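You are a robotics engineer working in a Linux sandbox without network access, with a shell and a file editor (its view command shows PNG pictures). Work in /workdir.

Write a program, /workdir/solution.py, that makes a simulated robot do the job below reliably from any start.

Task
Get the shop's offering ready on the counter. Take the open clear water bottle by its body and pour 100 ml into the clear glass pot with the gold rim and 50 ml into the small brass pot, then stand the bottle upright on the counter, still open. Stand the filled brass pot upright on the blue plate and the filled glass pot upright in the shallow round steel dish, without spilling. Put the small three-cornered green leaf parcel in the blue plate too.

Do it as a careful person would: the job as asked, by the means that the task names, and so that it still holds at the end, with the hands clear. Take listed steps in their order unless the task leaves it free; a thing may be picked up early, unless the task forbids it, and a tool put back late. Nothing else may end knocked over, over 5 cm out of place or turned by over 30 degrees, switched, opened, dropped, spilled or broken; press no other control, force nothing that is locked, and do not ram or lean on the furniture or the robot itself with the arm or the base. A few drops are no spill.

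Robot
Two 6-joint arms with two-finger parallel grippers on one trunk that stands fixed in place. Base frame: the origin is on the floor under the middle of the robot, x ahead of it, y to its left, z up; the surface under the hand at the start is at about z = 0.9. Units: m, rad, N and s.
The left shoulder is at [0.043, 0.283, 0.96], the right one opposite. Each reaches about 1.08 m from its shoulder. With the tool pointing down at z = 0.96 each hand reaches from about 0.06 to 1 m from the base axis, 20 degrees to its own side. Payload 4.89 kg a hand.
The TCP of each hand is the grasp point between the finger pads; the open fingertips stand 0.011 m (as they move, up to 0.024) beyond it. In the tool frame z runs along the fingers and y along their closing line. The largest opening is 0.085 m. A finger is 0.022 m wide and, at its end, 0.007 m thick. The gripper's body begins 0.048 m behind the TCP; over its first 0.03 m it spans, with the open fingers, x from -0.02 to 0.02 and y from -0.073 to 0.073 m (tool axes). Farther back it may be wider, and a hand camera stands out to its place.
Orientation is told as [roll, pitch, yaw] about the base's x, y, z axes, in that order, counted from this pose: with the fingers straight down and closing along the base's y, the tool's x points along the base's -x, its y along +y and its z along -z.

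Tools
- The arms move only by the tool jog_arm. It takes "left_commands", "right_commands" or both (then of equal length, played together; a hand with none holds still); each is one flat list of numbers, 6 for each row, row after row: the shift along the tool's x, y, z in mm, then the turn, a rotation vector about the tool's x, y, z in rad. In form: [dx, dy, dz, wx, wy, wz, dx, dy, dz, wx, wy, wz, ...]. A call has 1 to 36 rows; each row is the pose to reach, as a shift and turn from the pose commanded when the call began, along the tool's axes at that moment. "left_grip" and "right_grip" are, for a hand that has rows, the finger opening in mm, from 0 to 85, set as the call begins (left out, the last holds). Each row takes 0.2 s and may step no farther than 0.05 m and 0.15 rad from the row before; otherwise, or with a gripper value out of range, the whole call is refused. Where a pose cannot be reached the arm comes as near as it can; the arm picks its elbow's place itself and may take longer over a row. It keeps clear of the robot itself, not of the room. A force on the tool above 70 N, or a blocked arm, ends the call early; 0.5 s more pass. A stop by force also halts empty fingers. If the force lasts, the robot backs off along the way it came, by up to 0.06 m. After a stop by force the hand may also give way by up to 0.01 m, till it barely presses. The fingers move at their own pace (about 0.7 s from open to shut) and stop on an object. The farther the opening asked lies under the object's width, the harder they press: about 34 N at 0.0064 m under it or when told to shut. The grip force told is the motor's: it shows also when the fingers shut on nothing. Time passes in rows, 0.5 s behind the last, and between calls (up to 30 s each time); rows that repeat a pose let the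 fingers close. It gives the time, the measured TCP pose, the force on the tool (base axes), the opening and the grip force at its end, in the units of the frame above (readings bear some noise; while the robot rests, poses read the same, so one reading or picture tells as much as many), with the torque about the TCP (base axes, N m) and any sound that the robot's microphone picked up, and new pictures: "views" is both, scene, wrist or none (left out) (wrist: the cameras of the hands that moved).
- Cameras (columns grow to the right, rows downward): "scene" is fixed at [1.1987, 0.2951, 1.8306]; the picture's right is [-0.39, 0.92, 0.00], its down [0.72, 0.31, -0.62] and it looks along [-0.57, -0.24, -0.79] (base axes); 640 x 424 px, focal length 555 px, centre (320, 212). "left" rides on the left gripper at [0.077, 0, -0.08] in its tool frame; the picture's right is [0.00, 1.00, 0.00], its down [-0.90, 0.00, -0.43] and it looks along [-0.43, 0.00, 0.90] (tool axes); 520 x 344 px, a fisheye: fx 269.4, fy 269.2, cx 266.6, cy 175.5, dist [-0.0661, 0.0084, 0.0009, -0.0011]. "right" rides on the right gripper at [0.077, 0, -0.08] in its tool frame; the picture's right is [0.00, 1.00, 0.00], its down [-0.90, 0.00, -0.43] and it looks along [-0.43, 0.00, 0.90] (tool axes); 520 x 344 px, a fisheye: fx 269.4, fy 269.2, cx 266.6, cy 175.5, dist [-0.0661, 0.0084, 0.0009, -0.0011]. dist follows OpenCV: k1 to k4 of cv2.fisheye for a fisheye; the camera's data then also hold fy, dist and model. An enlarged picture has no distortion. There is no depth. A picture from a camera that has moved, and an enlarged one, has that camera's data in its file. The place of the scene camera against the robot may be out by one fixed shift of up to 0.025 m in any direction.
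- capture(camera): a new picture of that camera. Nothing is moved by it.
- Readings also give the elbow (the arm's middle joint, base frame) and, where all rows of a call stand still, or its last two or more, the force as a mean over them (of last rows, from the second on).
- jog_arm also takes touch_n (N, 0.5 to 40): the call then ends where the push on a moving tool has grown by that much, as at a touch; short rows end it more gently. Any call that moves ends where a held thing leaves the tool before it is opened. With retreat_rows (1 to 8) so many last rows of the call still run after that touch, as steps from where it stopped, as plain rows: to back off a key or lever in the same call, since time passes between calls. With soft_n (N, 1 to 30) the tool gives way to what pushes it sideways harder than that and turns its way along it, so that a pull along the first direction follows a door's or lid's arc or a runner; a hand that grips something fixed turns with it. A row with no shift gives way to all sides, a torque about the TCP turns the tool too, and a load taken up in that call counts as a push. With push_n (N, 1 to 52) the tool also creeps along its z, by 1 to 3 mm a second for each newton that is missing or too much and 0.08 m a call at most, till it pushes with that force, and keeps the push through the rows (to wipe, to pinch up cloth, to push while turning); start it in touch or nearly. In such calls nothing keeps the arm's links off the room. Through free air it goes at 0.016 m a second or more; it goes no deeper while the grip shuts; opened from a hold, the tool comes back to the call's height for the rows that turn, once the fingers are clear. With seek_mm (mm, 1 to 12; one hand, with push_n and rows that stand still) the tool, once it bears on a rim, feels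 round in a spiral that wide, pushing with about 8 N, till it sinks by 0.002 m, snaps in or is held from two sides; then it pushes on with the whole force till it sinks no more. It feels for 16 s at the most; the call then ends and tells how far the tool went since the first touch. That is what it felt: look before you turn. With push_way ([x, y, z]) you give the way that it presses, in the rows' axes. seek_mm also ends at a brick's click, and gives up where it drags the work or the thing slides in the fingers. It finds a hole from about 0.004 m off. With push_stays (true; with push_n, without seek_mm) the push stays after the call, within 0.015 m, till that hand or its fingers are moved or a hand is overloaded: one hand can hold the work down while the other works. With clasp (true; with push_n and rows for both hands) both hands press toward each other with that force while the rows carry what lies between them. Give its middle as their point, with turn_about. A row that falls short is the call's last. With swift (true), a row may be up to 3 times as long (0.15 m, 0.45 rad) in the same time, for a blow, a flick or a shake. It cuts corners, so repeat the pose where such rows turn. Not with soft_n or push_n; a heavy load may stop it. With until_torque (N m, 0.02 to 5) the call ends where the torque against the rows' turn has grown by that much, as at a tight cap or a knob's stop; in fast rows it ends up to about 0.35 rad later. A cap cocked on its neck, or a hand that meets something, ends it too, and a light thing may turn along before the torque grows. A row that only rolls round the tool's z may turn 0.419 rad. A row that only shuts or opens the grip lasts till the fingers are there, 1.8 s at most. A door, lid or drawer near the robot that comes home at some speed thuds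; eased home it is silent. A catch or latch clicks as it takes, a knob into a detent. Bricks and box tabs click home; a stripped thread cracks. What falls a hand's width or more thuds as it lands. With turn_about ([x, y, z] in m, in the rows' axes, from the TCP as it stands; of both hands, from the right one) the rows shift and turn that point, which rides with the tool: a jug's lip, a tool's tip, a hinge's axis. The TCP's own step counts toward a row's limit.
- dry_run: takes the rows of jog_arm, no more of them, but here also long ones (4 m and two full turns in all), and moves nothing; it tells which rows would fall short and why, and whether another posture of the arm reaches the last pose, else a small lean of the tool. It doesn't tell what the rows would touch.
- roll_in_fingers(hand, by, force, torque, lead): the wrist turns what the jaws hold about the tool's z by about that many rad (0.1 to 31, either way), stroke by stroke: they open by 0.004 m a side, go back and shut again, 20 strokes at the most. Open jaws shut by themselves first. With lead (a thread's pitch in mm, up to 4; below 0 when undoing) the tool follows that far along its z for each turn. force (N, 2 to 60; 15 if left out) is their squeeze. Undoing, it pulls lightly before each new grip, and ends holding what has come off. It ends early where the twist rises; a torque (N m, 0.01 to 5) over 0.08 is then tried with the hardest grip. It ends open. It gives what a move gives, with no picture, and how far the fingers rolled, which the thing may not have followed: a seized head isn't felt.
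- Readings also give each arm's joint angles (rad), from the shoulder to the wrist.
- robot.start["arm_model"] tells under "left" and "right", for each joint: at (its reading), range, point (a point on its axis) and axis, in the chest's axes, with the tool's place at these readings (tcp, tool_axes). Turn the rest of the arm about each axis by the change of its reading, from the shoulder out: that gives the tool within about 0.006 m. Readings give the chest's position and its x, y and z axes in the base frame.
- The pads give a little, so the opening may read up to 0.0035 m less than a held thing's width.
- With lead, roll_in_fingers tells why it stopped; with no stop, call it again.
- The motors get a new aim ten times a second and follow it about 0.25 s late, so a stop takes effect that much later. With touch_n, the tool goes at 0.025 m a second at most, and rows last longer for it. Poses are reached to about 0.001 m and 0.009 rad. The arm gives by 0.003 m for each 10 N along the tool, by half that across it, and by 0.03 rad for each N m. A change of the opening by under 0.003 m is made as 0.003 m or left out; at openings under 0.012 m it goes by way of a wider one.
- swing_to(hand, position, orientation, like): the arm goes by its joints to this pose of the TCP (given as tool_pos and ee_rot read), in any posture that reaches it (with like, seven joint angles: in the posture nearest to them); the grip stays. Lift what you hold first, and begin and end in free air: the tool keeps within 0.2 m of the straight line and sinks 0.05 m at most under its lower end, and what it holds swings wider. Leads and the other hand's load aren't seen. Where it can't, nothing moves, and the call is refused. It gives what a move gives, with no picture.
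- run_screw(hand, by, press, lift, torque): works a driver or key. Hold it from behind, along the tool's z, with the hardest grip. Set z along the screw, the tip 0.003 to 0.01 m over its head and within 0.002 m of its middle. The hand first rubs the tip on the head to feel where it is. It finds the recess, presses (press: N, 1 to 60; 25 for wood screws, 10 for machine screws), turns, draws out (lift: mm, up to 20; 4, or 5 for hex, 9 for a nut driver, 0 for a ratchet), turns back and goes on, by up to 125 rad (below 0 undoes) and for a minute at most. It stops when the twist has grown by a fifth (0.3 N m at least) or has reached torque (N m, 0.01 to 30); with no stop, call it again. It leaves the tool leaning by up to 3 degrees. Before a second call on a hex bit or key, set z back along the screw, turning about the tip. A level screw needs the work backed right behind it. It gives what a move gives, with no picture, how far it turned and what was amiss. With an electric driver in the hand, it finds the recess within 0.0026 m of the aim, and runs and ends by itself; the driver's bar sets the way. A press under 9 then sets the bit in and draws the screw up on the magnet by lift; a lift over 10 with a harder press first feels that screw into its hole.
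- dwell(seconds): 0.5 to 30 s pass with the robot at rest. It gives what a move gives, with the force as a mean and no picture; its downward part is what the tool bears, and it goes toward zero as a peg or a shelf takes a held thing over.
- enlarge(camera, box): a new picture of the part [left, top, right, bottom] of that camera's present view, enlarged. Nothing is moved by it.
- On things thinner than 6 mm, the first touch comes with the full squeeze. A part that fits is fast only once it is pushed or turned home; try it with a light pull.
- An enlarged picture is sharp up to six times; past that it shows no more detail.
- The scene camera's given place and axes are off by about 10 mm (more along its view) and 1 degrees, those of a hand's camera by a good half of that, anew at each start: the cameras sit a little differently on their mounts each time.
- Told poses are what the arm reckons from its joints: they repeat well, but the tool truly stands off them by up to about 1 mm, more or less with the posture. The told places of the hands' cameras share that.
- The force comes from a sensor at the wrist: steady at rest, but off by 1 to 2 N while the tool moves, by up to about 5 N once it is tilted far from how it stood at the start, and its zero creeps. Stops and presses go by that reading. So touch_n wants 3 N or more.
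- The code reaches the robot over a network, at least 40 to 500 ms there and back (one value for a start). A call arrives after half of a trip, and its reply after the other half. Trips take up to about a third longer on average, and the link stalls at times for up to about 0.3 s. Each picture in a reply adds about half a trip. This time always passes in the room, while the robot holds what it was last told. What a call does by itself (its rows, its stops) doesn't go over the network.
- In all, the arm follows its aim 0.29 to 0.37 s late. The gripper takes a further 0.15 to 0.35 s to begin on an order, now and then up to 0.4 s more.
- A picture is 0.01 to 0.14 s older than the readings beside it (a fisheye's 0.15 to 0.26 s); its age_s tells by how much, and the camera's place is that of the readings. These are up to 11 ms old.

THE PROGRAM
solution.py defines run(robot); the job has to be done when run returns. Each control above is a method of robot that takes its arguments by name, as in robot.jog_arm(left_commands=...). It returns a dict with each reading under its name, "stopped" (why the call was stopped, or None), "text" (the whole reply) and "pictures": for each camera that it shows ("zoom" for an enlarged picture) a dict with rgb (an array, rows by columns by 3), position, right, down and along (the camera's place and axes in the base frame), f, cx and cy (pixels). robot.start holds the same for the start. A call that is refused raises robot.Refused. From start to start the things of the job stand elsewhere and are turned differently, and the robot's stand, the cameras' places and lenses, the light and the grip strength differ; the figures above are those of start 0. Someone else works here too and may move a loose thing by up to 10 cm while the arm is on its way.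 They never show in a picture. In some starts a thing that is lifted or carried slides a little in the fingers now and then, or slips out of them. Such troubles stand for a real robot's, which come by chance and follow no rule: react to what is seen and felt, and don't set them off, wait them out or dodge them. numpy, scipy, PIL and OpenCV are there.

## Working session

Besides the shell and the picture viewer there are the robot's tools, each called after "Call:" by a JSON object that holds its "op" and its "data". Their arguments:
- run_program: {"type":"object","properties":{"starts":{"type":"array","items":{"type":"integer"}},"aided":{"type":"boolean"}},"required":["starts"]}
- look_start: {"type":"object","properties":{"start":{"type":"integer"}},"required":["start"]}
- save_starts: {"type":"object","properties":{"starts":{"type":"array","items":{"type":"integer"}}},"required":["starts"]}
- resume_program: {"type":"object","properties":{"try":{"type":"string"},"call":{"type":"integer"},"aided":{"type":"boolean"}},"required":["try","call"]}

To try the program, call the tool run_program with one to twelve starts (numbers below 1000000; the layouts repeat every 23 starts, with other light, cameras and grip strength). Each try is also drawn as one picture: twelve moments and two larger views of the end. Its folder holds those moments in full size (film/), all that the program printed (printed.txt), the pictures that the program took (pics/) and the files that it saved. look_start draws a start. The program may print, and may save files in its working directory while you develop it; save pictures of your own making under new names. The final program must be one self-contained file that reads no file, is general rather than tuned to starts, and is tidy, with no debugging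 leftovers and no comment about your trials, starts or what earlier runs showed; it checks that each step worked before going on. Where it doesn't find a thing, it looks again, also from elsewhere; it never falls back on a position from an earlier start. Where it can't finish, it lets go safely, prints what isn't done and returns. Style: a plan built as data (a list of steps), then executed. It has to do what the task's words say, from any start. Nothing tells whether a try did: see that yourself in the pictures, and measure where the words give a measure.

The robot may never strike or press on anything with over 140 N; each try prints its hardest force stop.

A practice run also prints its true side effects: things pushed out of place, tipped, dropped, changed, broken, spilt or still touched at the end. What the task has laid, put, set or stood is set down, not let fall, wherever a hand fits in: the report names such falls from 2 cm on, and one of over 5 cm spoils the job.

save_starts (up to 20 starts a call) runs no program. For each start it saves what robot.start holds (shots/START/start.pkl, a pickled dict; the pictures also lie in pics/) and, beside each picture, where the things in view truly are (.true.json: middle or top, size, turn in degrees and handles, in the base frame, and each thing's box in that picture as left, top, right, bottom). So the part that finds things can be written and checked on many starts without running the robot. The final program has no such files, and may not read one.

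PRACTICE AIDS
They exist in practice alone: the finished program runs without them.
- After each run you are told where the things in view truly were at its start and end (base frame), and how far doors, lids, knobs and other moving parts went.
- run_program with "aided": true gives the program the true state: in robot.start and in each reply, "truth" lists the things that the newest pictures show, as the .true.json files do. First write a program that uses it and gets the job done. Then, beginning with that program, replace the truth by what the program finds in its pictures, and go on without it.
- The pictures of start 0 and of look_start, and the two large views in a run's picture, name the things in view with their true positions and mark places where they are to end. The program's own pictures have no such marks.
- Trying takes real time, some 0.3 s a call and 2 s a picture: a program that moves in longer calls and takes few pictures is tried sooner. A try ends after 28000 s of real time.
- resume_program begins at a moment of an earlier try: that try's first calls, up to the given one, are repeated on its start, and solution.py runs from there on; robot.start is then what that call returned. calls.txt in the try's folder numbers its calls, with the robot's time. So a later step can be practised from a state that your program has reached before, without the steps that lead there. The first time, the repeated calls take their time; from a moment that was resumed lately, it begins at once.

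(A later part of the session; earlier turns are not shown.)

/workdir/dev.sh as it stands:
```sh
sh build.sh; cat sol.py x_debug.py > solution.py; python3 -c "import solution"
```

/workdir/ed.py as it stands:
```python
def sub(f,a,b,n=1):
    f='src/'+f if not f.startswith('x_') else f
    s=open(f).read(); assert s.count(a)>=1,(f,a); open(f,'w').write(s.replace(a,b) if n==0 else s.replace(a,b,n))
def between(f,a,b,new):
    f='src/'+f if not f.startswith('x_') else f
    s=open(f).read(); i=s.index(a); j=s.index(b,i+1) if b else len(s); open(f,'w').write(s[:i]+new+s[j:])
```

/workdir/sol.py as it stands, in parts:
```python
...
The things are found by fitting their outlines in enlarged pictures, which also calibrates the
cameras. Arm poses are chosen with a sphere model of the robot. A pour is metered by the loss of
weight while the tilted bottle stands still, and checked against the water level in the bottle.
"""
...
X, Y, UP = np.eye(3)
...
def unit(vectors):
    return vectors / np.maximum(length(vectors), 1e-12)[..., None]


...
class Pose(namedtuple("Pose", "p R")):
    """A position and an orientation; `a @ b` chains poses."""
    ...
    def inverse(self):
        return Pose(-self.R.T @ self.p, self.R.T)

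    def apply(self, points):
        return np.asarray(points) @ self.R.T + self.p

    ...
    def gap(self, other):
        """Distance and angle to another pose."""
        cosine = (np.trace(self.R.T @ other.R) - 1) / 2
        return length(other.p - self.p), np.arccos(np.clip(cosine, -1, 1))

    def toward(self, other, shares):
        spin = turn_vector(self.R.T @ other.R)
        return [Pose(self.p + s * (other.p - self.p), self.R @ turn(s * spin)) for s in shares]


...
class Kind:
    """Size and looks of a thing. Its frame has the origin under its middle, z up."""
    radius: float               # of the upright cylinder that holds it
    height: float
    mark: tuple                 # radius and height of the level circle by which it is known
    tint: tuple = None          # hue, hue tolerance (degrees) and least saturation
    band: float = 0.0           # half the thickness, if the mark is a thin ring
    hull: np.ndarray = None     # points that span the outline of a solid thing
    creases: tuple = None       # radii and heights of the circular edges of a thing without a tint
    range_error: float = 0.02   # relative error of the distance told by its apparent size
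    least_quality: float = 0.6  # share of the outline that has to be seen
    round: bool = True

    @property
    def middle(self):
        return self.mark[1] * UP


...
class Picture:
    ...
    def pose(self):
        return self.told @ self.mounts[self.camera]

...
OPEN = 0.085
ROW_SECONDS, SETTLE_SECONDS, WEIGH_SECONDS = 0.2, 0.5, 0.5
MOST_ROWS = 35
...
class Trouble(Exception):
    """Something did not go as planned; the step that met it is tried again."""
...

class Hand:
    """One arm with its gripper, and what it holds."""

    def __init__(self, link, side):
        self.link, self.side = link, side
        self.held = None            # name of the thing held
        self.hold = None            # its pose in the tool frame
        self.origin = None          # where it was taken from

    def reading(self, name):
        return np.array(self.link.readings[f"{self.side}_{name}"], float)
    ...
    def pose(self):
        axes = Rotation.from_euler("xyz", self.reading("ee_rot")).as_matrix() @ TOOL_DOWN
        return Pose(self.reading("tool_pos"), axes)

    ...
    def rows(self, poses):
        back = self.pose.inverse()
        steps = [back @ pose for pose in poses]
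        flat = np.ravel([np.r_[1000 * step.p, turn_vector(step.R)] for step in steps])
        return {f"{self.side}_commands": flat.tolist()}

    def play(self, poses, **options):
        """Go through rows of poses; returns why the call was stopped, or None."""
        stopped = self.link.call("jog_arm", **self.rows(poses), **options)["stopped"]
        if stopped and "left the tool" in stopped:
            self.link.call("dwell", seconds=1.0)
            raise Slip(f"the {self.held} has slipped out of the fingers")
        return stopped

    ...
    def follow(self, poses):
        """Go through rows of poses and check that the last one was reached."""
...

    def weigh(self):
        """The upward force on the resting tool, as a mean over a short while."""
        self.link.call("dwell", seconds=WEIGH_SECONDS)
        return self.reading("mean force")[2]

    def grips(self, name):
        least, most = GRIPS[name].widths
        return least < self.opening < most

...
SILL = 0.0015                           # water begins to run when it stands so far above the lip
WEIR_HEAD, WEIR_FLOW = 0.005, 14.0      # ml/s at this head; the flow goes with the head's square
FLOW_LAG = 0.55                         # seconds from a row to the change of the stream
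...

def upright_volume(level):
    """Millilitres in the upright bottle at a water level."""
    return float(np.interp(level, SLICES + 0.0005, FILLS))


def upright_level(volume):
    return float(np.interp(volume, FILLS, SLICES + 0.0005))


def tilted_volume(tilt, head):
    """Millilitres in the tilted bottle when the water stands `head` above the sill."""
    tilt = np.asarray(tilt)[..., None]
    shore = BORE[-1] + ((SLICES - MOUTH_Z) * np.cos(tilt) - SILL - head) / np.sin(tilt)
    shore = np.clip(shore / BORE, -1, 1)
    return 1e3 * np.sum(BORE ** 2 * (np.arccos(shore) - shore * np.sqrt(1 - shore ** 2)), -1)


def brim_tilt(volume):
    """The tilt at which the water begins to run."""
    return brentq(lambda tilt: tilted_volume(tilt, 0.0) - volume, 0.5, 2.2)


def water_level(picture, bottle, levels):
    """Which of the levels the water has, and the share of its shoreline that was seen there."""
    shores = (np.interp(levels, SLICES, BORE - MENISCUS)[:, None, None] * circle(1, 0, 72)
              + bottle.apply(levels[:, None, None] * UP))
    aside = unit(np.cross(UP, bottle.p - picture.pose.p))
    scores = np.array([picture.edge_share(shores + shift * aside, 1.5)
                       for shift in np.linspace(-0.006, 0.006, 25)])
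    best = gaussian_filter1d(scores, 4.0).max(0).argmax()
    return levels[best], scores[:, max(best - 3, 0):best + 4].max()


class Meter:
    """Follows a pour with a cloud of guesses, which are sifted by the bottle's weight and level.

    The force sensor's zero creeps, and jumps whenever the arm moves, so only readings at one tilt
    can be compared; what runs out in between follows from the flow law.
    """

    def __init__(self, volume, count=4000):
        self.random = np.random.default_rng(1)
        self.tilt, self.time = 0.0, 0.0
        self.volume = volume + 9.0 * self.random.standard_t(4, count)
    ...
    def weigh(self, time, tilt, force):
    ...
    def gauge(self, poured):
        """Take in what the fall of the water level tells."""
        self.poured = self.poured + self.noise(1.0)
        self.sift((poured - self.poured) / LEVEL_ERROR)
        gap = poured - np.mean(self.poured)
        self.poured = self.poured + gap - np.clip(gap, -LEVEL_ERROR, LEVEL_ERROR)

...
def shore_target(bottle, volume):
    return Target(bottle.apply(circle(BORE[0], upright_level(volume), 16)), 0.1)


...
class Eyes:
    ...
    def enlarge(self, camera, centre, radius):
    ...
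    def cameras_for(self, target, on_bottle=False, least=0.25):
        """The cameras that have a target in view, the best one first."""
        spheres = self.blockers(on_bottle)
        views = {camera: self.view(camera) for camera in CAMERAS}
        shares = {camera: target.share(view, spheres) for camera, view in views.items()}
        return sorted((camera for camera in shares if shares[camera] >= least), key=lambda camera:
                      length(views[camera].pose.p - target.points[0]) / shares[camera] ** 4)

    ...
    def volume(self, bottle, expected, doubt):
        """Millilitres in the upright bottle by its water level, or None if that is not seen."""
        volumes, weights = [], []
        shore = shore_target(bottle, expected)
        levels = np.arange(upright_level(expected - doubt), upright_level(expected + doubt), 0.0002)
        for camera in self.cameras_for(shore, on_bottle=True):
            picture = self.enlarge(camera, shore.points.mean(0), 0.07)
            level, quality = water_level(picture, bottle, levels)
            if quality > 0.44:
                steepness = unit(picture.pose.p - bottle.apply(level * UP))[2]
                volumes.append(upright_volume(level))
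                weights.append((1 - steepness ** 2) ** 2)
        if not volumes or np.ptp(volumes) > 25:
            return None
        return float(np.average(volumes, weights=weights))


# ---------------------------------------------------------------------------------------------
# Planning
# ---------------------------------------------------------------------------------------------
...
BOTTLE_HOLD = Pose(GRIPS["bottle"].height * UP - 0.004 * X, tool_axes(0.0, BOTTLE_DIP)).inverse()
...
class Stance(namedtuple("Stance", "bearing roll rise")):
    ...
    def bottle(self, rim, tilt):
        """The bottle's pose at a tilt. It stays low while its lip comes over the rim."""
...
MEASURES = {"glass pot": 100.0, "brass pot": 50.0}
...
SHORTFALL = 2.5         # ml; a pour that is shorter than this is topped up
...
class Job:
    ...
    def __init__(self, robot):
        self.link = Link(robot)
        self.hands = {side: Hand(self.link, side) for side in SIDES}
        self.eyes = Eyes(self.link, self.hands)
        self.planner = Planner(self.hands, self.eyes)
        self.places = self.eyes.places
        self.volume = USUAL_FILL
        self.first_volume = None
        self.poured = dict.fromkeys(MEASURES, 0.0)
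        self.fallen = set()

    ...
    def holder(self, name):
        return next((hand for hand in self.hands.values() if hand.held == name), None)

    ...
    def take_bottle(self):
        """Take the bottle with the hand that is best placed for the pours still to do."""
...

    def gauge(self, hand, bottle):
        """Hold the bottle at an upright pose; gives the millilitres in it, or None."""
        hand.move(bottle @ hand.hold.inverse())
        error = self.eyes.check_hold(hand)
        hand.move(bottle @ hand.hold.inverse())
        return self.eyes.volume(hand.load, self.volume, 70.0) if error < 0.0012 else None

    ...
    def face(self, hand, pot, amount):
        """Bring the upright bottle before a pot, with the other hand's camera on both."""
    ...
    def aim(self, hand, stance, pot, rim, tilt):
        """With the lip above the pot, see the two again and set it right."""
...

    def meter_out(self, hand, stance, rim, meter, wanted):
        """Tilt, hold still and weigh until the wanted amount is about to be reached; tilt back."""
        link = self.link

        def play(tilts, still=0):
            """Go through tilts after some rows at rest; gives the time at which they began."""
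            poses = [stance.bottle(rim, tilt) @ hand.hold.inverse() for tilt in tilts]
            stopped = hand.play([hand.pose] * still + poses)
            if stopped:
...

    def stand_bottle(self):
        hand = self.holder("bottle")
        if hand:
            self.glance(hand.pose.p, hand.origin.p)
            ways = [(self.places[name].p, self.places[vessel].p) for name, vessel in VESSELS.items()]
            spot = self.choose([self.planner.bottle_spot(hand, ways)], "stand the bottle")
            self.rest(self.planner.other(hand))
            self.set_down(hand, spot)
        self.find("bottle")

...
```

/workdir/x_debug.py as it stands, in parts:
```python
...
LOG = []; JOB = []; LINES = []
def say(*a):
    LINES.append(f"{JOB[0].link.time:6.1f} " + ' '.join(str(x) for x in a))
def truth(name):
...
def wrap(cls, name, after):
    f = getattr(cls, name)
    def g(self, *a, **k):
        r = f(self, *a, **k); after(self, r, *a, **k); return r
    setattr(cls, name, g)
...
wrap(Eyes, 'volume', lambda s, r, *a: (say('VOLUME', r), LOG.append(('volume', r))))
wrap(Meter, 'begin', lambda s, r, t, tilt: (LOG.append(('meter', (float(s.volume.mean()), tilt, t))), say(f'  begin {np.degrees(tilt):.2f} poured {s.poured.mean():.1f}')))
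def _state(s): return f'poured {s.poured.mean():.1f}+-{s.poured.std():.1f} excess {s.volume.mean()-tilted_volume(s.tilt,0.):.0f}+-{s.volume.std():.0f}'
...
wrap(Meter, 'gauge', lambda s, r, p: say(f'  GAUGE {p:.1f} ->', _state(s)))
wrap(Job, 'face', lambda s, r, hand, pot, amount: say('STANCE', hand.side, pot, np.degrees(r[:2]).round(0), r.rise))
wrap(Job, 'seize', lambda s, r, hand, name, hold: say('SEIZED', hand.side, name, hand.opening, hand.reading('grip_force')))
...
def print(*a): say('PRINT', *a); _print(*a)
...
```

```bash
cd /workdir && cat ed.py && cat > /tmp/e1.py <<'E'
import sys; sys.path.insert(0,'/workdir')
from ed import *
between('e_water.py','WEIR_HEAD, WEIR_FLOW','def upright_volume','''WEIR_HEAD, WEIR_FLOW = 0.005, 16.5      # ml/s at this head; the flow goes with the head's square
CALM_FLOW = 13.0                        # ml/s
POURING_ROWS = (5, 28)                  # the least and the most for one dose
READY_GAP = 0.06                        # rad short of the tilt at which the water runs
BACK_STEPS = 0.11 * np.array([1, 2, 2.5, 2.5, 2.5])
# Too much cannot be taken back, and long doses err most, so each leaves some for the next one.
MISSING = (0.0, 7.0, 28.0, 50.0, 100.0)
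DOSES = (0.0, 7.0, 21.0, 33.0, 72.0)


''')
between('e_water.py','def brim_tilt','def water_level','''def brim_tilt(volume, head=0.0):
    """The tilt at which the water begins to run, or stands `head` higher."""
    return brentq(lambda tilt: tilted_volume(tilt, head) - volume, 0.5, 2.2)


def dose_tilts(volume, dose):
    """Tilts, row by row, that let a dose out in an even stream and then cut the stream off."""
    count = int(np.clip(np.ceil(dose / CALM_FLOW / ROW_SECONDS), *POURING_ROWS))
    head = WEIR_HEAD * np.sqrt(dose / (count * ROW_SECONDS) / WEIR_FLOW)
    tilts = [brim_tilt(volume - out, head) for out in np.linspace(0, dose, count + 1)]
    return np.r_[(brim_tilt(volume) - READY_GAP + tilts[0]) / 2, tilts, tilts[-1] - BACK_STEPS]


''')
between('e_water.py','\n\nclass Meter',None,'')
sub('d_arms.py','ROW_SECONDS, SETTLE_SECONDS, WEIGH_SECONDS = 0.2, 0.5, 0.5','ROW_SECONDS = 0.2')
between('d_arms.py','    def weigh(self)','    def grips','')
between('d_arms.py','\n    @property\n    def time','\n\nclass Hand','')
sub('d_arms.py','''        self.origin = None          # where it was taken from
''','''        self.origin = None          # where it was taken from
        self.commanded = self.pose.R    # rows count from these axes; the readings scatter round them
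''')
sub('d_arms.py','back = self.pose.inverse()','back = Pose(self.pose.p, self.commanded).inverse()')
sub('d_arms.py','''        if stopped and "left the tool" in stopped:
''','''        astray = stopped or self.pose.gap(poses[-1])[1] > 0.02
        self.commanded = poses[-1].toward(self.pose, [1.0 if astray else 0.2])[0].R
        if stopped and "left the tool" in stopped:
''')
between('h_job.py','    def meter_out','    def stand_bottle','''    def let_out(self, hand, stance, pot, rim, dose):
        """Tilt the bottle over a pot, pour a dose by the flow law, and right the bottle again."""
        volume = self.volume + self.surplus
        ready = brim_tilt(volume) - READY_GAP
        try:
            self.tilt(hand, stance, rim, ready)
            self.aim(hand, stance, pot, rim, ready)
            self.book(pot, dose)
            hand.follow([stance.bottle(rim, tilt) @ hand.hold.inverse()
                         for tilt in dose_tilts(volume, dose)])
        finally:
            if hand.grips("bottle"):
                self.tilt(hand, stance, rim, 0.0)

    def book(self, pot, amount):
        self.poured[pot] += amount
        self.volume -= amount

    def pour(self, pot):
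        """Pour a pot's measure in doses; the water level in the bottle tells what each came to."""
        hand = self.holder("bottle")
        if hand and np.any(np.greater(hand.hold.gap(BOTTLE_HOLD), (0.045, 0.2))):
            self.stand_bottle()
        hand = self.holder("bottle") or self.take_bottle()
        stance = self.face(hand, pot, MEASURES[pot] - self.poured[pot])
        rim = self.rim(pot)
        upright = stance.bottle(rim, 0.0)
        self.volume = self.gauge(hand, upright, 40.0) or self.volume
        self.surplus *= 0.6
        for _ in range(7):
            missing = MEASURES[pot] - self.poured[pot]
            if missing < SHORTFALL:
                return
            dose = np.interp(missing, MISSING, DOSES)
            self.let_out(hand, stance, pot, rim, dose)
            extra = self.volume - (self.gauge(hand, upright, 25.0 + dose / 2) or self.volume)
            self.book(pot, extra)
            self.surplus += 0.6 * extra
        raise Trouble(f"the {pot} holds only {self.poured[pot]:.0f} ml")

''')
sub('h_job.py','def gauge(self, hand, bottle):','def gauge(self, hand, bottle, doubt):')
sub('h_job.py','self.eyes.volume(hand.load, self.volume, 70.0)','self.eyes.volume(hand.load, self.volume, doubt)')
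sub('h_job.py','''        self.first_volume = None
''','''        self.first_volume = None
        self.surplus = 0.0      # the bottle pours as if it held so many ml more than it does
''')
between('f_eyes.py','        volumes, weights = [], []',None,'''        shore = shore_target(bottle, expected)
        levels = np.arange(upright_level(expected - doubt), upright_level(expected + doubt), 0.0002)
        readings = []
        for camera in self.cameras_for(shore, on_bottle=True):
            picture = self.enlarge(camera, shore.points.mean(0), 0.07)
            level, quality = water_level(picture, bottle, levels)
            steepness = unit(picture.pose.p - bottle.apply(level * UP))[2]
            readings.append((upright_volume(level), quality, (1 - steepness ** 2) ** 2))
        volumes, qualities, weights = np.reshape(readings, (-1, 3)).T
        # A plain shoreline counts by itself, a faint one only if another camera sees the same.
        for least_quality, least_count, spread in ((0.3, 2, 12.0), (0.44, 1, 25.0)):
            seen = qualities > least_quality
            if seen.sum() >= least_count and np.ptp(volumes[seen]) < spread:
                return float(np.average(volumes[seen], weights=weights[seen]))
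        return None
''')
sub('a_head.py','''A pour is metered by the loss of
weight while the tilted bottle stands still, and checked against the water level in the bottle.''','''The water is poured in doses that
follow from the bottle's tilt, and each dose is measured by the water level in the bottle.''')
between('x_debug.py',"wrap(Meter, 'begin'","wrap(Job, 'face'",'''wrap(Job, 'book', lambda s, r, pot, amount: say(f'  BOOK {pot} {amount:+.1f} poured {s.poured[pot]:.1f} volume {s.volume:.1f} surplus {s.surplus:.1f}'))
_tilts = dose_tilts
def dose_tilts(volume, dose):
    r = _tilts(volume, dose); say('  DOSE', round(dose, 1), 'rows', len(r) - 7, 'as if', round(volume, 1)); LOG.append(('dose', volume, dose, r)); return r
''')
sub('x_debug.py','JOB[0].link.time',"float(JOB[0].link.readings['time'])")
E
python3 /tmp/e1.py && sh dev.sh && grep -n "link.time\|SETTLE\|weigh(" sol.py; grep -n "brim_tilt" src/g_planner.py; cat > t20.py <<'E'
# offline test of the doses on a model pour
from sol import *
ag=np.linspace(.8,2,400); B=tilted_volume(ag,0.); F=tilted_volume(ag,.005)
def trial(seed):
    rng=np.random.default_rng(seed); V=rng.uniform(420,620); rate=16.5*(1+rng.normal(0,.12)); base=5.5*rng.standard_t(4); t0=rng.normal(0,.1); surplus=0; o=[]
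    for want in (100,50):
        off=base+3.5*rng.standard_t(4); V0=V; vol=V+rng.normal(0,1.2); poured=0; surplus*=.6; n=0
        while want-poured>SHORTFALL and n<7:
            n+=1; dose=np.interp(want-poured,MISSING,DOSES); t=dose_tilts(vol+surplus,dose); vol-=dose; poured+=dose
            T=.2*np.arange(len(t)); T[3:]+=t0; j=off+rng.normal(0,7)+(rng.random()<.03)*rng.normal(0,20)
            a=np.interp(np.arange(0,T[-1],.02),T,t)
            for b,f in zip(np.interp(a,ag,B),np.interp(a,ag,F)): V-=.02*rate*(max(V+j-b,0)/(f-b))**2
            extra=vol-V-rng.normal(0,1.2); vol-=extra; poured+=extra; surplus+=.6*extra
        o+=[V0-V-want,n]
    return o
if __name__=='__main__':
    from multiprocessing import Pool
    r=np.array(Pool().map(trial,range(2000)))
    for e,n in (r[:,:2].T,r[:,2:].T): print('mean',e.mean().round(1),'sd',e.std().round(1),'q',np.quantile(e,[.001,.01,.5,.95,.99,.999]).round(1),'>5',np.mean(abs(e)>5),'>10',np.mean(abs(e)>10),np.bincount(n.astype(int)))
E
python3 t20.py
```

```text
def sub(f,a,b,n=1):
    f='src/'+f if not f.startswith('x_') else f
    s=open(f).read(); assert s.count(a)>=1,(f,a); open(f,'w').write(s.replace(a,b) if n==0 else s.replace(a,b,n))
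def between(f,a,b,new):
    f='src/'+f if not f.startswith('x_') else f
    s=open(f).read(); i=s.index(a); j=s.index(b,i+1) if b else len(s); open(f,'w').write(s[:i]+new+s[j:])
169:        first, last = brim_tilt(volume), brim_tilt(volume - amount - 90)
mean 0.5 sd 4.8 q [-6.  -4.9  0.2  5.1  7.9 19.6] >5 0.061 >10 0.0045 [   0   24  488 1022  420   45    1]
mean 0.5 sd 3.2 q [-5.9 -4.7  0.3  4.8  8.7 15. ] >5 0.0505 >10 0.006 [  0  49 886 864 178  19   2   2]
```

Call:
{"op": "run_program", "data": {"starts": [1021,1022,1023,1024]}}

```text
start 1021: the program ran to its end; ended at 479 s after 327 calls; force stops 0; side effects: none; picture: runs/019_start1021/film.png
truly, at the start (base frame, m): water bottle middle [0.699, 0.015, 1.041], turned 23.0 degrees; glass pot middle [0.701, -0.126, 0.934], turned -38.0 degrees; brass pot middle [0.549, 0.032, 0.93], turned -117.0 degrees; counter top top [0.873, 0.1, 0.9], turned -90.0 degrees; blue plate middle [0.618, 0.628, 0.913], turned 114.0 degrees; parts dish middle [0.593, -0.445, 0.911], turned 0.0 degrees; leaf parcel middle [0.65, 0.22, 0.91], turned -32.0 degrees
truly, at the end (base frame, m): water bottle middle [0.773, 0.061, 1.041], turned 83.0 degrees; glass pot middle [0.593, -0.447, 0.938], turned -69.0 degrees; brass pot middle [0.617, 0.662, 0.934], turned -43.0 degrees; counter top top [0.873, 0.1, 0.9], turned -90.0 degrees; blue plate middle [0.618, 0.628, 0.913], turned 114.0 degrees; parts dish middle [0.593, -0.445, 0.911], turned 0.0 degrees; leaf parcel middle [0.618, 0.588, 0.914], turned -24.0 degrees
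truly, parts that move: large silver reel bail turns from 0 (shut) to 118 (open) degrees: -0 at the start, -0 to -0 on the way, -0 at the end; large silver reel rotor turns from 0 (shut) to 360 (open) degrees: 0 at the start, 0 to 0 on the way, 0 at the end; medium silver reel rotor turns from 0 (shut) to 360 (open) degrees: -0 at the start, -0 to -0 on the way, -0 at the end; medium silver reel bail turns from 0 (shut) to 118 (open) degrees: -0 at the start, -0 to -0 on the way, -0 at the end; large silver reel crank turns from 0 (shut) to 360 (open) degrees: 0 at the start, 0 to 0 on the way, 0 at the end; small silver reel rotor turns from 0 (shut) to 360 (open) degrees: -0 at the start, -0 to -0 on the way, -0 at the end; small silver reel crank turns from 0 (shut) to 360 (open) degrees: -0 at the start, -0 to -0 on the way, -0 at the end; bronze reel rotor turns from 0 (shut) to 360 (open) degrees: -0 at the start, -0 to -0 on the way, -0 at the end
Poured: 99 ml into the glass pot, 48 ml into the brass pot
The bottle holds 146 ml less than before
Done

start 1022: the program ran to its end; ended at 485 s after 338 calls; force stops 0; side effects: none; picture: runs/019_start1022/film.png
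truly, at the start (base frame, m): water bottle middle [0.618, -0.071, 1.041], turned -150.0 degrees; glass pot middle [0.685, -0.242, 0.934], turned 156.0 degrees; brass pot middle [0.47, 0.004, 0.93], turned -132.0 degrees; counter top top [0.773, 0.1, 0.9], turned -90.0 degrees; blue plate middle [0.566, 0.622, 0.913], turned 160.0 degrees; parts dish middle [0.532, -0.448, 0.911], turned -85.0 degrees; leaf parcel middle [0.435, 0.141, 0.91], turned -93.0 degrees
truly, at the end (base frame, m): water bottle middle [0.679, 0.086, 1.041], turned -125.0 degrees; glass pot middle [0.531, -0.448, 0.938], turned 138.0 degrees; brass pot middle [0.566, 0.658, 0.934], turned -51.0 degrees; counter top top [0.773, 0.1, 0.9], turned -90.0 degrees; blue plate middle [0.566, 0.621, 0.913], turned 160.0 degrees; parts dish middle [0.532, -0.448, 0.911], turned -85.0 degrees; leaf parcel middle [0.549, 0.585, 0.914], turned -44.0 degrees
truly, parts that move: small silver reel rotor turns from 0 (shut) to 360 (open) degrees: -0 at the start, -0 to -0 on the way, -0 at the end; small silver reel bail turns from 0 (shut) to 118 (open) degrees: -0 at the start, -0 to -0 on the way, -0 at the end; large silver reel bail turns from 0 (shut) to 118 (open) degrees: -0 at the start, -0 to -0 on the way, -0 at the end; large silver reel rotor turns from 0 (shut) to 360 (open) degrees: 0 at the start, 0 to 0 on the way, 0 at the end; medium silver reel rotor turns from 0 (shut) to 360 (open) degrees: -0 at the start, -0 to -0 on the way, -0 at the end; small silver reel crank turns from 0 (shut) to 360 (open) degrees: -0 at the start, -0 to -0 on the way, -0 at the end; small silver reel grip turns from 0 (shut) to 360 (open) degrees: 0 at the start, 0 to 0 on the way, 0 at the end;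 bronze reel rotor turns from 0 (shut) to 360 (open) degrees: -0 at the start, -0 to -0 on the way, -0 at the end
Poured: 98 ml into the glass pot, 52 ml into the brass pot
The bottle holds 152 ml less than before
Done

start 1023: the program ran to its end; ended at 338 s after 309 calls; force stops 0; side effects: none; picture: runs/019_start1023/film.png
truly, at the start (base frame, m): water bottle middle [0.624, -0.099, 1.041], turned -126.0 degrees; glass pot middle [0.592, -0.35, 0.934], turned -180.0 degrees; brass pot middle [0.665, 0.031, 0.93], turned 58.0 degrees; counter top top [0.823, 0.0, 0.9], turned -90.0 degrees; blue plate middle [0.574, 0.41, 0.913], turned 90.0 degrees; parts dish middle [0.591, -0.639, 0.911], turned 101.0 degrees; leaf parcel middle [0.527, 0.113, 0.91], turned -161.0 degrees
truly, at the end (base frame, m): water bottle middle [0.579, -0.136, 1.041], turned -73.0 degrees; glass pot middle [0.589, -0.636, 0.938], turned 146.0 degrees; brass pot middle [0.576, 0.448, 0.934], turned 85.0 degrees; counter top top [0.823, 0.0, 0.9], turned -90.0 degrees; blue plate middle [0.574, 0.41, 0.913], turned 90.0 degrees; parts dish middle [0.591, -0.639, 0.911], turned 101.0 degrees; leaf parcel middle [0.557, 0.387, 0.916], turned -131.0 degrees
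truly, parts that move: large silver reel bail turns from 0 (shut) to 118 (open) degrees: -0 at the start, -0 to -0 on the way, -0 at the end; large silver reel rotor turns from 0 (shut) to 360 (open) degrees: 0 at the start, 0 to 0 on the way, 0 at the end; medium silver reel rotor turns from 0 (shut) to 360 (open) degrees: -0 at the start, -0 to -0 on the way, -0 at the end; medium silver reel crank turns from 0 (shut) to 360 (open) degrees: -0 at the start, -0 to -0 on the way, -0 at the end; small silver reel rotor turns from 0 (shut) to 360 (open) degrees: -0 at the start, -0 to -0 on the way, -0 at the end; small silver reel crank turns from 0 (shut) to 360 (open) degrees: -0 at the start, -0 to -0 on the way, -0 at the end; small silver reel bail turns from 0 (shut) to 118 (open) degrees: -0 at the start, -0 to -0 on the way, -0 at the end; bronze reel rotor turns from 0 (shut) to 360 (open) degrees: -0 at the start, -0 to -0 on the way, -0 at the end
Poured: 103 ml into the glass pot, 49 ml into the brass pot
The bottle holds 152 ml less than before
Done

start 1024: the program ran to its end; ended at 443 s after 332 calls; force stops 0; side effects: none; picture: runs/019_start1024/film.png
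truly, at the start (base frame, m): water bottle middle [0.521, -0.069, 1.041], turned -72.0 degrees; glass pot middle [0.502, -0.246, 0.934], turned -159.0 degrees; brass pot middle [0.467, 0.075, 0.93], turned -72.0 degrees; counter top top [0.773, 0.05, 0.9], turned -90.0 degrees; blue plate middle [0.624, 0.32, 0.913], turned -80.0 degrees; parts dish middle [0.606, -0.511, 0.911], turned -135.0 degrees; leaf parcel middle [0.578, 0.034, 0.91], turned -2.0 degrees; bottle cap middle [0.72, -0.05, 0.908], turned -90.0 degrees
truly, at the end (base frame, m): water bottle middle [0.673, -0.153, 1.041], turned -93.0 degrees; glass pot middle [0.605, -0.512, 0.938], turned 170.0 degrees; brass pot middle [0.623, 0.355, 0.934], turned -26.0 degrees; counter top top [0.773, 0.05, 0.9], turned -90.0 degrees; blue plate middle [0.624, 0.32, 0.913], turned -80.0 degrees; parts dish middle [0.606, -0.511, 0.911], turned -135.0 degrees; leaf parcel middle [0.607, 0.286, 0.914], turned -41.0 degrees
truly, parts that move: small silver reel rotor turns from 0 (shut) to 360 (open) degrees: -0 at the start, -0 to -0 on the way, -0 at the end; small silver reel bail turns from 0 (shut) to 118 (open) degrees: -0 at the start, -0 to -0 on the way, -0 at the end; bronze reel bail turns from 0 (shut) to 118 (open) degrees: -0 at the start, -0 to -0 on the way, -0 at the end; large silver reel bail turns from 0 (shut) to 118 (open) degrees: -0 at the start, -0 to -0 on the way, -0 at the end; large silver reel rotor turns from 0 (shut) to 360 (open) degrees: 0 at the start, 0 to 0 on the way, 0 at the end; medium silver reel rotor turns from 0 (shut) to 360 (open) degrees: -0 at the start, -0 to -0 on the way, -0 at the end; small silver reel crank turns from 0 (shut) to 360 (open) degrees: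 -0 at the start, -0 to -0 on the way, -0 at the end; bronze reel rotor turns from 0 (shut) to 360 (open) degrees: -0 at the start, -0 to -0 on the way, -0 at the end
Poured: 98 ml into the glass pot, 53 ml into the brass pot
The bottle holds 160 ml less than before
Done
```

```bash
cd /workdir && for r in runs/019*; do echo $r; grep -E "BOOK|DOSE|VOLUME|STANCE|PRINT|LANDED|STOP|MOVED" $r/log.txt | cut -c1-110 | awk '/BOOK/{n++; if(n%2==1)next} {print}' ; done; grep -E "level|hold turn" runs/019_start1024/log.txt
```

```text
runs/019_start1021
  41.0 VOLUME 521.43388362986
 100.4 STANCE right glass pot [15. 90.] 0.0
 106.3 VOLUME 519.8429394390656
 116.8   DOSE 72.0 rows 28 as if 519.8
 134.5 VOLUME 456.8278521050834
 134.5   BOOK glass pot -9.0 poured 63.0 volume 456.8 surplus 0.0
 145.2   DOSE 25.9 rows 10 as if 451.4
 159.2 VOLUME 432.5471987383567
 159.2   BOOK glass pot -1.6 poured 87.3 volume 432.5 surplus -5.4
 173.2   DOSE 10.8 rows 5 as if 426.2
 186.3 VOLUME 420.5673564549128
 186.3   BOOK glass pot +1.2 poured 99.3 volume 420.6 surplus -6.4
 201.1 STANCE right brass pot [30. 90.] 0.0
 206.8 VOLUME 419.43972136486843
 220.8   DOSE 33.0 rows 13 as if 416.0
 235.5 VOLUME 387.23568515322427
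 235.5   BOOK brass pot -0.8 poured 32.2 volume 387.2 surplus -3.4
 246.0   DOSE 14.2 rows 6 as if 383.4
 259.2 VOLUME 371.2830641579554
 259.2   BOOK brass pot +1.8 poured 48.2 volume 371.3 surplus -3.9
 282.3 LANDED bottle slide 1.1
 286.6 PRINT Poured: 99 ml into the glass pot, 48 ml into the brass pot
 286.6 VOLUME 375.66158244607846
 286.6 PRINT The bottle holds 146 ml less than before
 333.8 LANDED brass pot slide 0.2
 342.6 LANDED brass pot slide 0.0
 386.9 LANDED glass pot slide 2.2
 395.0 LANDED glass pot slide 0.2
 446.4 LANDED parcel slide 14.0
 478.9 PRINT Done
runs/019_start1022
  37.8 VOLUME 519.2797476374692
  93.5 STANCE right glass pot [ 0. 90.] 0.0
  99.3 VOLUME 517.9719792313584
 109.3   DOSE 72.0 rows 28 as if 518.0
 126.5 VOLUME 450.84535352406505
 126.5   BOOK glass pot -4.9 poured 67.1 volume 450.8 surplus 0.0
 140.0   DOSE 23.7 rows 10 as if 447.9
 154.0 VOLUME 437.13736593244
 154.0   BOOK glass pot -10.0 poured 80.8 volume 437.1 surplus -2.9
 164.0   DOSE 15.1 rows 6 as if 428.2
 177.1 VOLUME 419.5404633509295
 177.1   BOOK glass pot +2.5 poured 98.4 volume 419.5 surplus -8.9
 191.1 STANCE right brass pot [15. 90.] 0.0
 196.5 VOLUME 419.29656049346625
 206.7   DOSE 33.0 rows 13 as if 414.9
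 221.0 VOLUME 390.6320712456537
 221.0   BOOK brass pot -4.3 poured 28.7 volume 390.6 surplus -4.4
 231.2   DOSE 16.6 rows 7 as if 383.6
 244.4 VOLUME 372.0926678770948
 244.4   BOOK brass pot +2.0 poured 47.2 volume 372.1 surplus -7.0
 254.6   DOSE 2.8 rows 5 as if 366.2
 267.4 VOLUME 367.4440438421267
 267.4   BOOK brass pot +1.9 poured 51.9 volume 367.4 surplus -5.9
 289.5 LANDED bottle slide 3.8
 293.7 PRINT Poured: 98 ml into the glass pot, 52 ml into the brass pot
 293.7 VOLUME 367.76674088172405
 293.7 PRINT The bottle holds 152 ml less than before
 334.9 LANDED brass pot slide 0.0
 343.5 LANDED brass pot slide 0.2
 382.9 LANDED glass pot slide 3.3
 391.2 LANDED glass pot slide 1.3
 413.7 MOVED parcel [0.471 0.076 0.9  ]
 454.2 LANDED parcel slide 21.5
 484.9 PRINT Done
runs/019_start1023
  27.3 VOLUME 546.7778021461424
  67.2 STANCE right glass pot [345.  90.] 0.0
  70.6 VOLUME 551.1335406968828
  78.3   DOSE 72.0 rows 28 as if 551.1
  93.7 VOLUME 483.79039862111625
  93.7   BOOK glass pot -4.7 poured 67.3 volume 483.8 surplus 0.0
 101.4   DOSE 23.5 rows 10 as if 481.0
 113.5 VOLUME 458.127719742726
 113.5   BOOK glass pot +2.1 poured 93.0 volume 458.1 surplus -2.8
 121.1   DOSE 7.0 rows 5 as if 456.6
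 131.9 VOLUME 447.82474870406503
 131.9   BOOK glass pot +3.3 poured 103.3 volume 447.8 surplus -1.5
 142.6 STANCE right brass pot [30. 90.] 0.0
 146.1 VOLUME 443.0661109830897
 153.8   DOSE 33.0 rows 13 as if 443.3
 166.4 VOLUME 412.1541543441161
 166.4   BOOK brass pot -2.1 poured 30.9 volume 412.2 surplus 0.3
 174.2   DOSE 15.1 rows 6 as if 411.2
 185.5 VOLUME 394.4699040843877
 185.5   BOOK brass pot +2.6 poured 48.6 volume 394.5 surplus -1.0
 200.1 LANDED bottle slide 0.9
 203.8 PRINT Poured: 103 ml into the glass pot, 49 ml into the brass pot
 203.8 VOLUME 395.17796893045596
 203.8 PRINT The bottle holds 152 ml less than before
 235.1 LANDED brass pot slide 0.4
 242.2 LANDED brass pot slide 0.3
 272.8 LANDED glass pot slide 4.6
 279.2 LANDED glass pot slide -0.4
 317.6 LANDED parcel slide 11.5
 337.7 PRINT Done
runs/019_start1024
  35.1 VOLUME 517.4784857653071
  91.1 STANCE left glass pot [315. -90.] 0.0
  96.2 VOLUME 516.7566398745163
 105.6   DOSE 72.0 rows 28 as if 516.8
 122.5 VOLUME 455.7472209728791
 122.5   BOOK glass pot -11.0 poured 61.0 volume 455.7 surplus 0.0
 132.1   DOSE 27.0 rows 11 as if 449.2
 145.7 VOLUME 431.4724990042399
 145.7   BOOK glass pot -2.7 poured 85.3 volume 431.5 surplus -6.6
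 155.1   DOSE 12.1 rows 5 as if 423.2
 167.4 VOLUME 418.5924109599627
 167.4   BOOK glass pot +0.7 poured 98.2 volume 418.6 surplus -8.2
 180.6 STANCE left brass pot [345. -90.] 0.0
 185.8 VOLUME 417.07143380026844
 195.4   DOSE 33.0 rows 13 as if 412.4
 209.5 VOLUME 377.36039413919286
 209.5   BOOK brass pot +6.7 poured 39.7 volume 377.4 surplus -4.7
 222.3   DOSE 9.2 rows 5 as if 376.7
 234.7 VOLUME 370.29589958172494
 234.7   BOOK brass pot -2.1 poured 46.8 volume 370.3 surplus -0.6
 244.3   DOSE 3.2 rows 5 as if 368.4
 257.0 VOLUME 363.8029285319041
 257.0   BOOK brass pot +3.3 poured 53.3 volume 363.8 surplus -1.9
 276.9 LANDED bottle slide 3.4
 280.9 PRINT Poured: 98 ml into the glass pot, 53 ml into the brass pot
 280.9 VOLUME 357.3659234906252
 280.9 PRINT The bottle holds 160 ml less than before
 312.9 LANDED brass pot slide 0.4
 321.0 LANDED brass pot slide -0.1
 358.7 LANDED glass pot slide 2.9
 366.8 LANDED glass pot slide -0.2
 414.6 LANDED parcel slide 13.9
 442.9 PRINT Done
  35.1   level right [0.1548 0.6776] 516.3 #55
  35.1   level left [0.1552 0.6081] 517.7 #56
  35.1   level scene [0.1554 0.7312] 518.4 #57
  93.7   hold turn 1.25 ring [ 3.4  0.  -1.5] w 0.0623 sd 0.4
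  96.2   level right [0.1537 0.6895] 512.6 #89
  96.2   level scene [0.1565 0.6447] 522.1 #90
 102.8   hold turn 1.52 ring [ 4.1  0.  -2.4] w 0.0623 sd 0.5
 120.1   hold turn 1.21 ring [ 3.3  0.  -1.4] w 0.0623 sd 0.4
 122.5   level right [0.1353 0.6581] 450.7 #102
 122.5   level scene [0.1387 0.6262] 462.2 #103
 129.2   hold turn 1.4 ring [ 3.8  0.  -2.5] w 0.0623 sd 0.5
 143.3   hold turn 1.33 ring [ 3.6  0.  -1.5] w 0.0623 sd 0.4
 145.7   level right [0.1281 0.6695] 426.1 #115
 145.7   level scene [0.1317 0.6634] 438.2 #116
 152.3   hold turn 1.38 ring [ 3.7  0.  -2.5] w 0.0623 sd 0.5
 165.1   hold turn 1.32 ring [ 3.6  0.  -1.5] w 0.0619 sd 0.4
 167.4   level right [0.1249 0.6149] 415.3 #128
 167.4   level scene [0.1271 0.5505] 422.7 #129
 183.0   hold turn -1.43 ring [-3.7  0.  -7.8] w 0.0619 sd 0.4
 185.8   level right [0.1252 0.6259] 416.4 #149
 185.8   level scene [0.1256 0.6095] 417.8 #150
 192.6   hold turn -1.47 ring [-3.8  0.  -9.6] w 0.0623 sd 0.6
 207.0   hold turn -1.56 ring [-4.1  0.  -7.6] w 0.0619 sd 0.4
 209.5   level right [0.1136 0.5893] 377.0 #162
 209.5   level scene [0.1138 0.4116] 377.7 #163
 216.3   hold turn -4.27 ring [-10.5   0.  -16. ] w 0.0623 sd 0.6
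 219.5   hold turn -4.44 ring [-10.9   0.  -16.3] w 0.0623 sd 0.5
 232.3   hold turn -4.24 ring [-10.6   0.  -14. ] w 0.0619 sd 0.4
 234.7   level right [0.1114 0.5065] 369.7 #179
 234.7   level scene [0.1118 0.3881] 371.0 #180
 241.4   hold turn -4.44 ring [-11.   0. -16.] w 0.0623 sd 0.6
 254.3   hold turn -7.9 ring [-19.3   0.  -17.9] w 0.0619 sd 0.4
 257.0   level right [0.1097 0.5693] 364.1 #192
 257.0   level scene [0.1095 0.4493] 363.4 #193
 272.9   hold turn -8.5 ring [-21.2   0.  -14.8] w 0.0619 sd 0.7
 280.9   level scene [0.1077 0.6833] 357.4 #209
 280.9   level right [0.1113 0.2183] 369.5 #210
```

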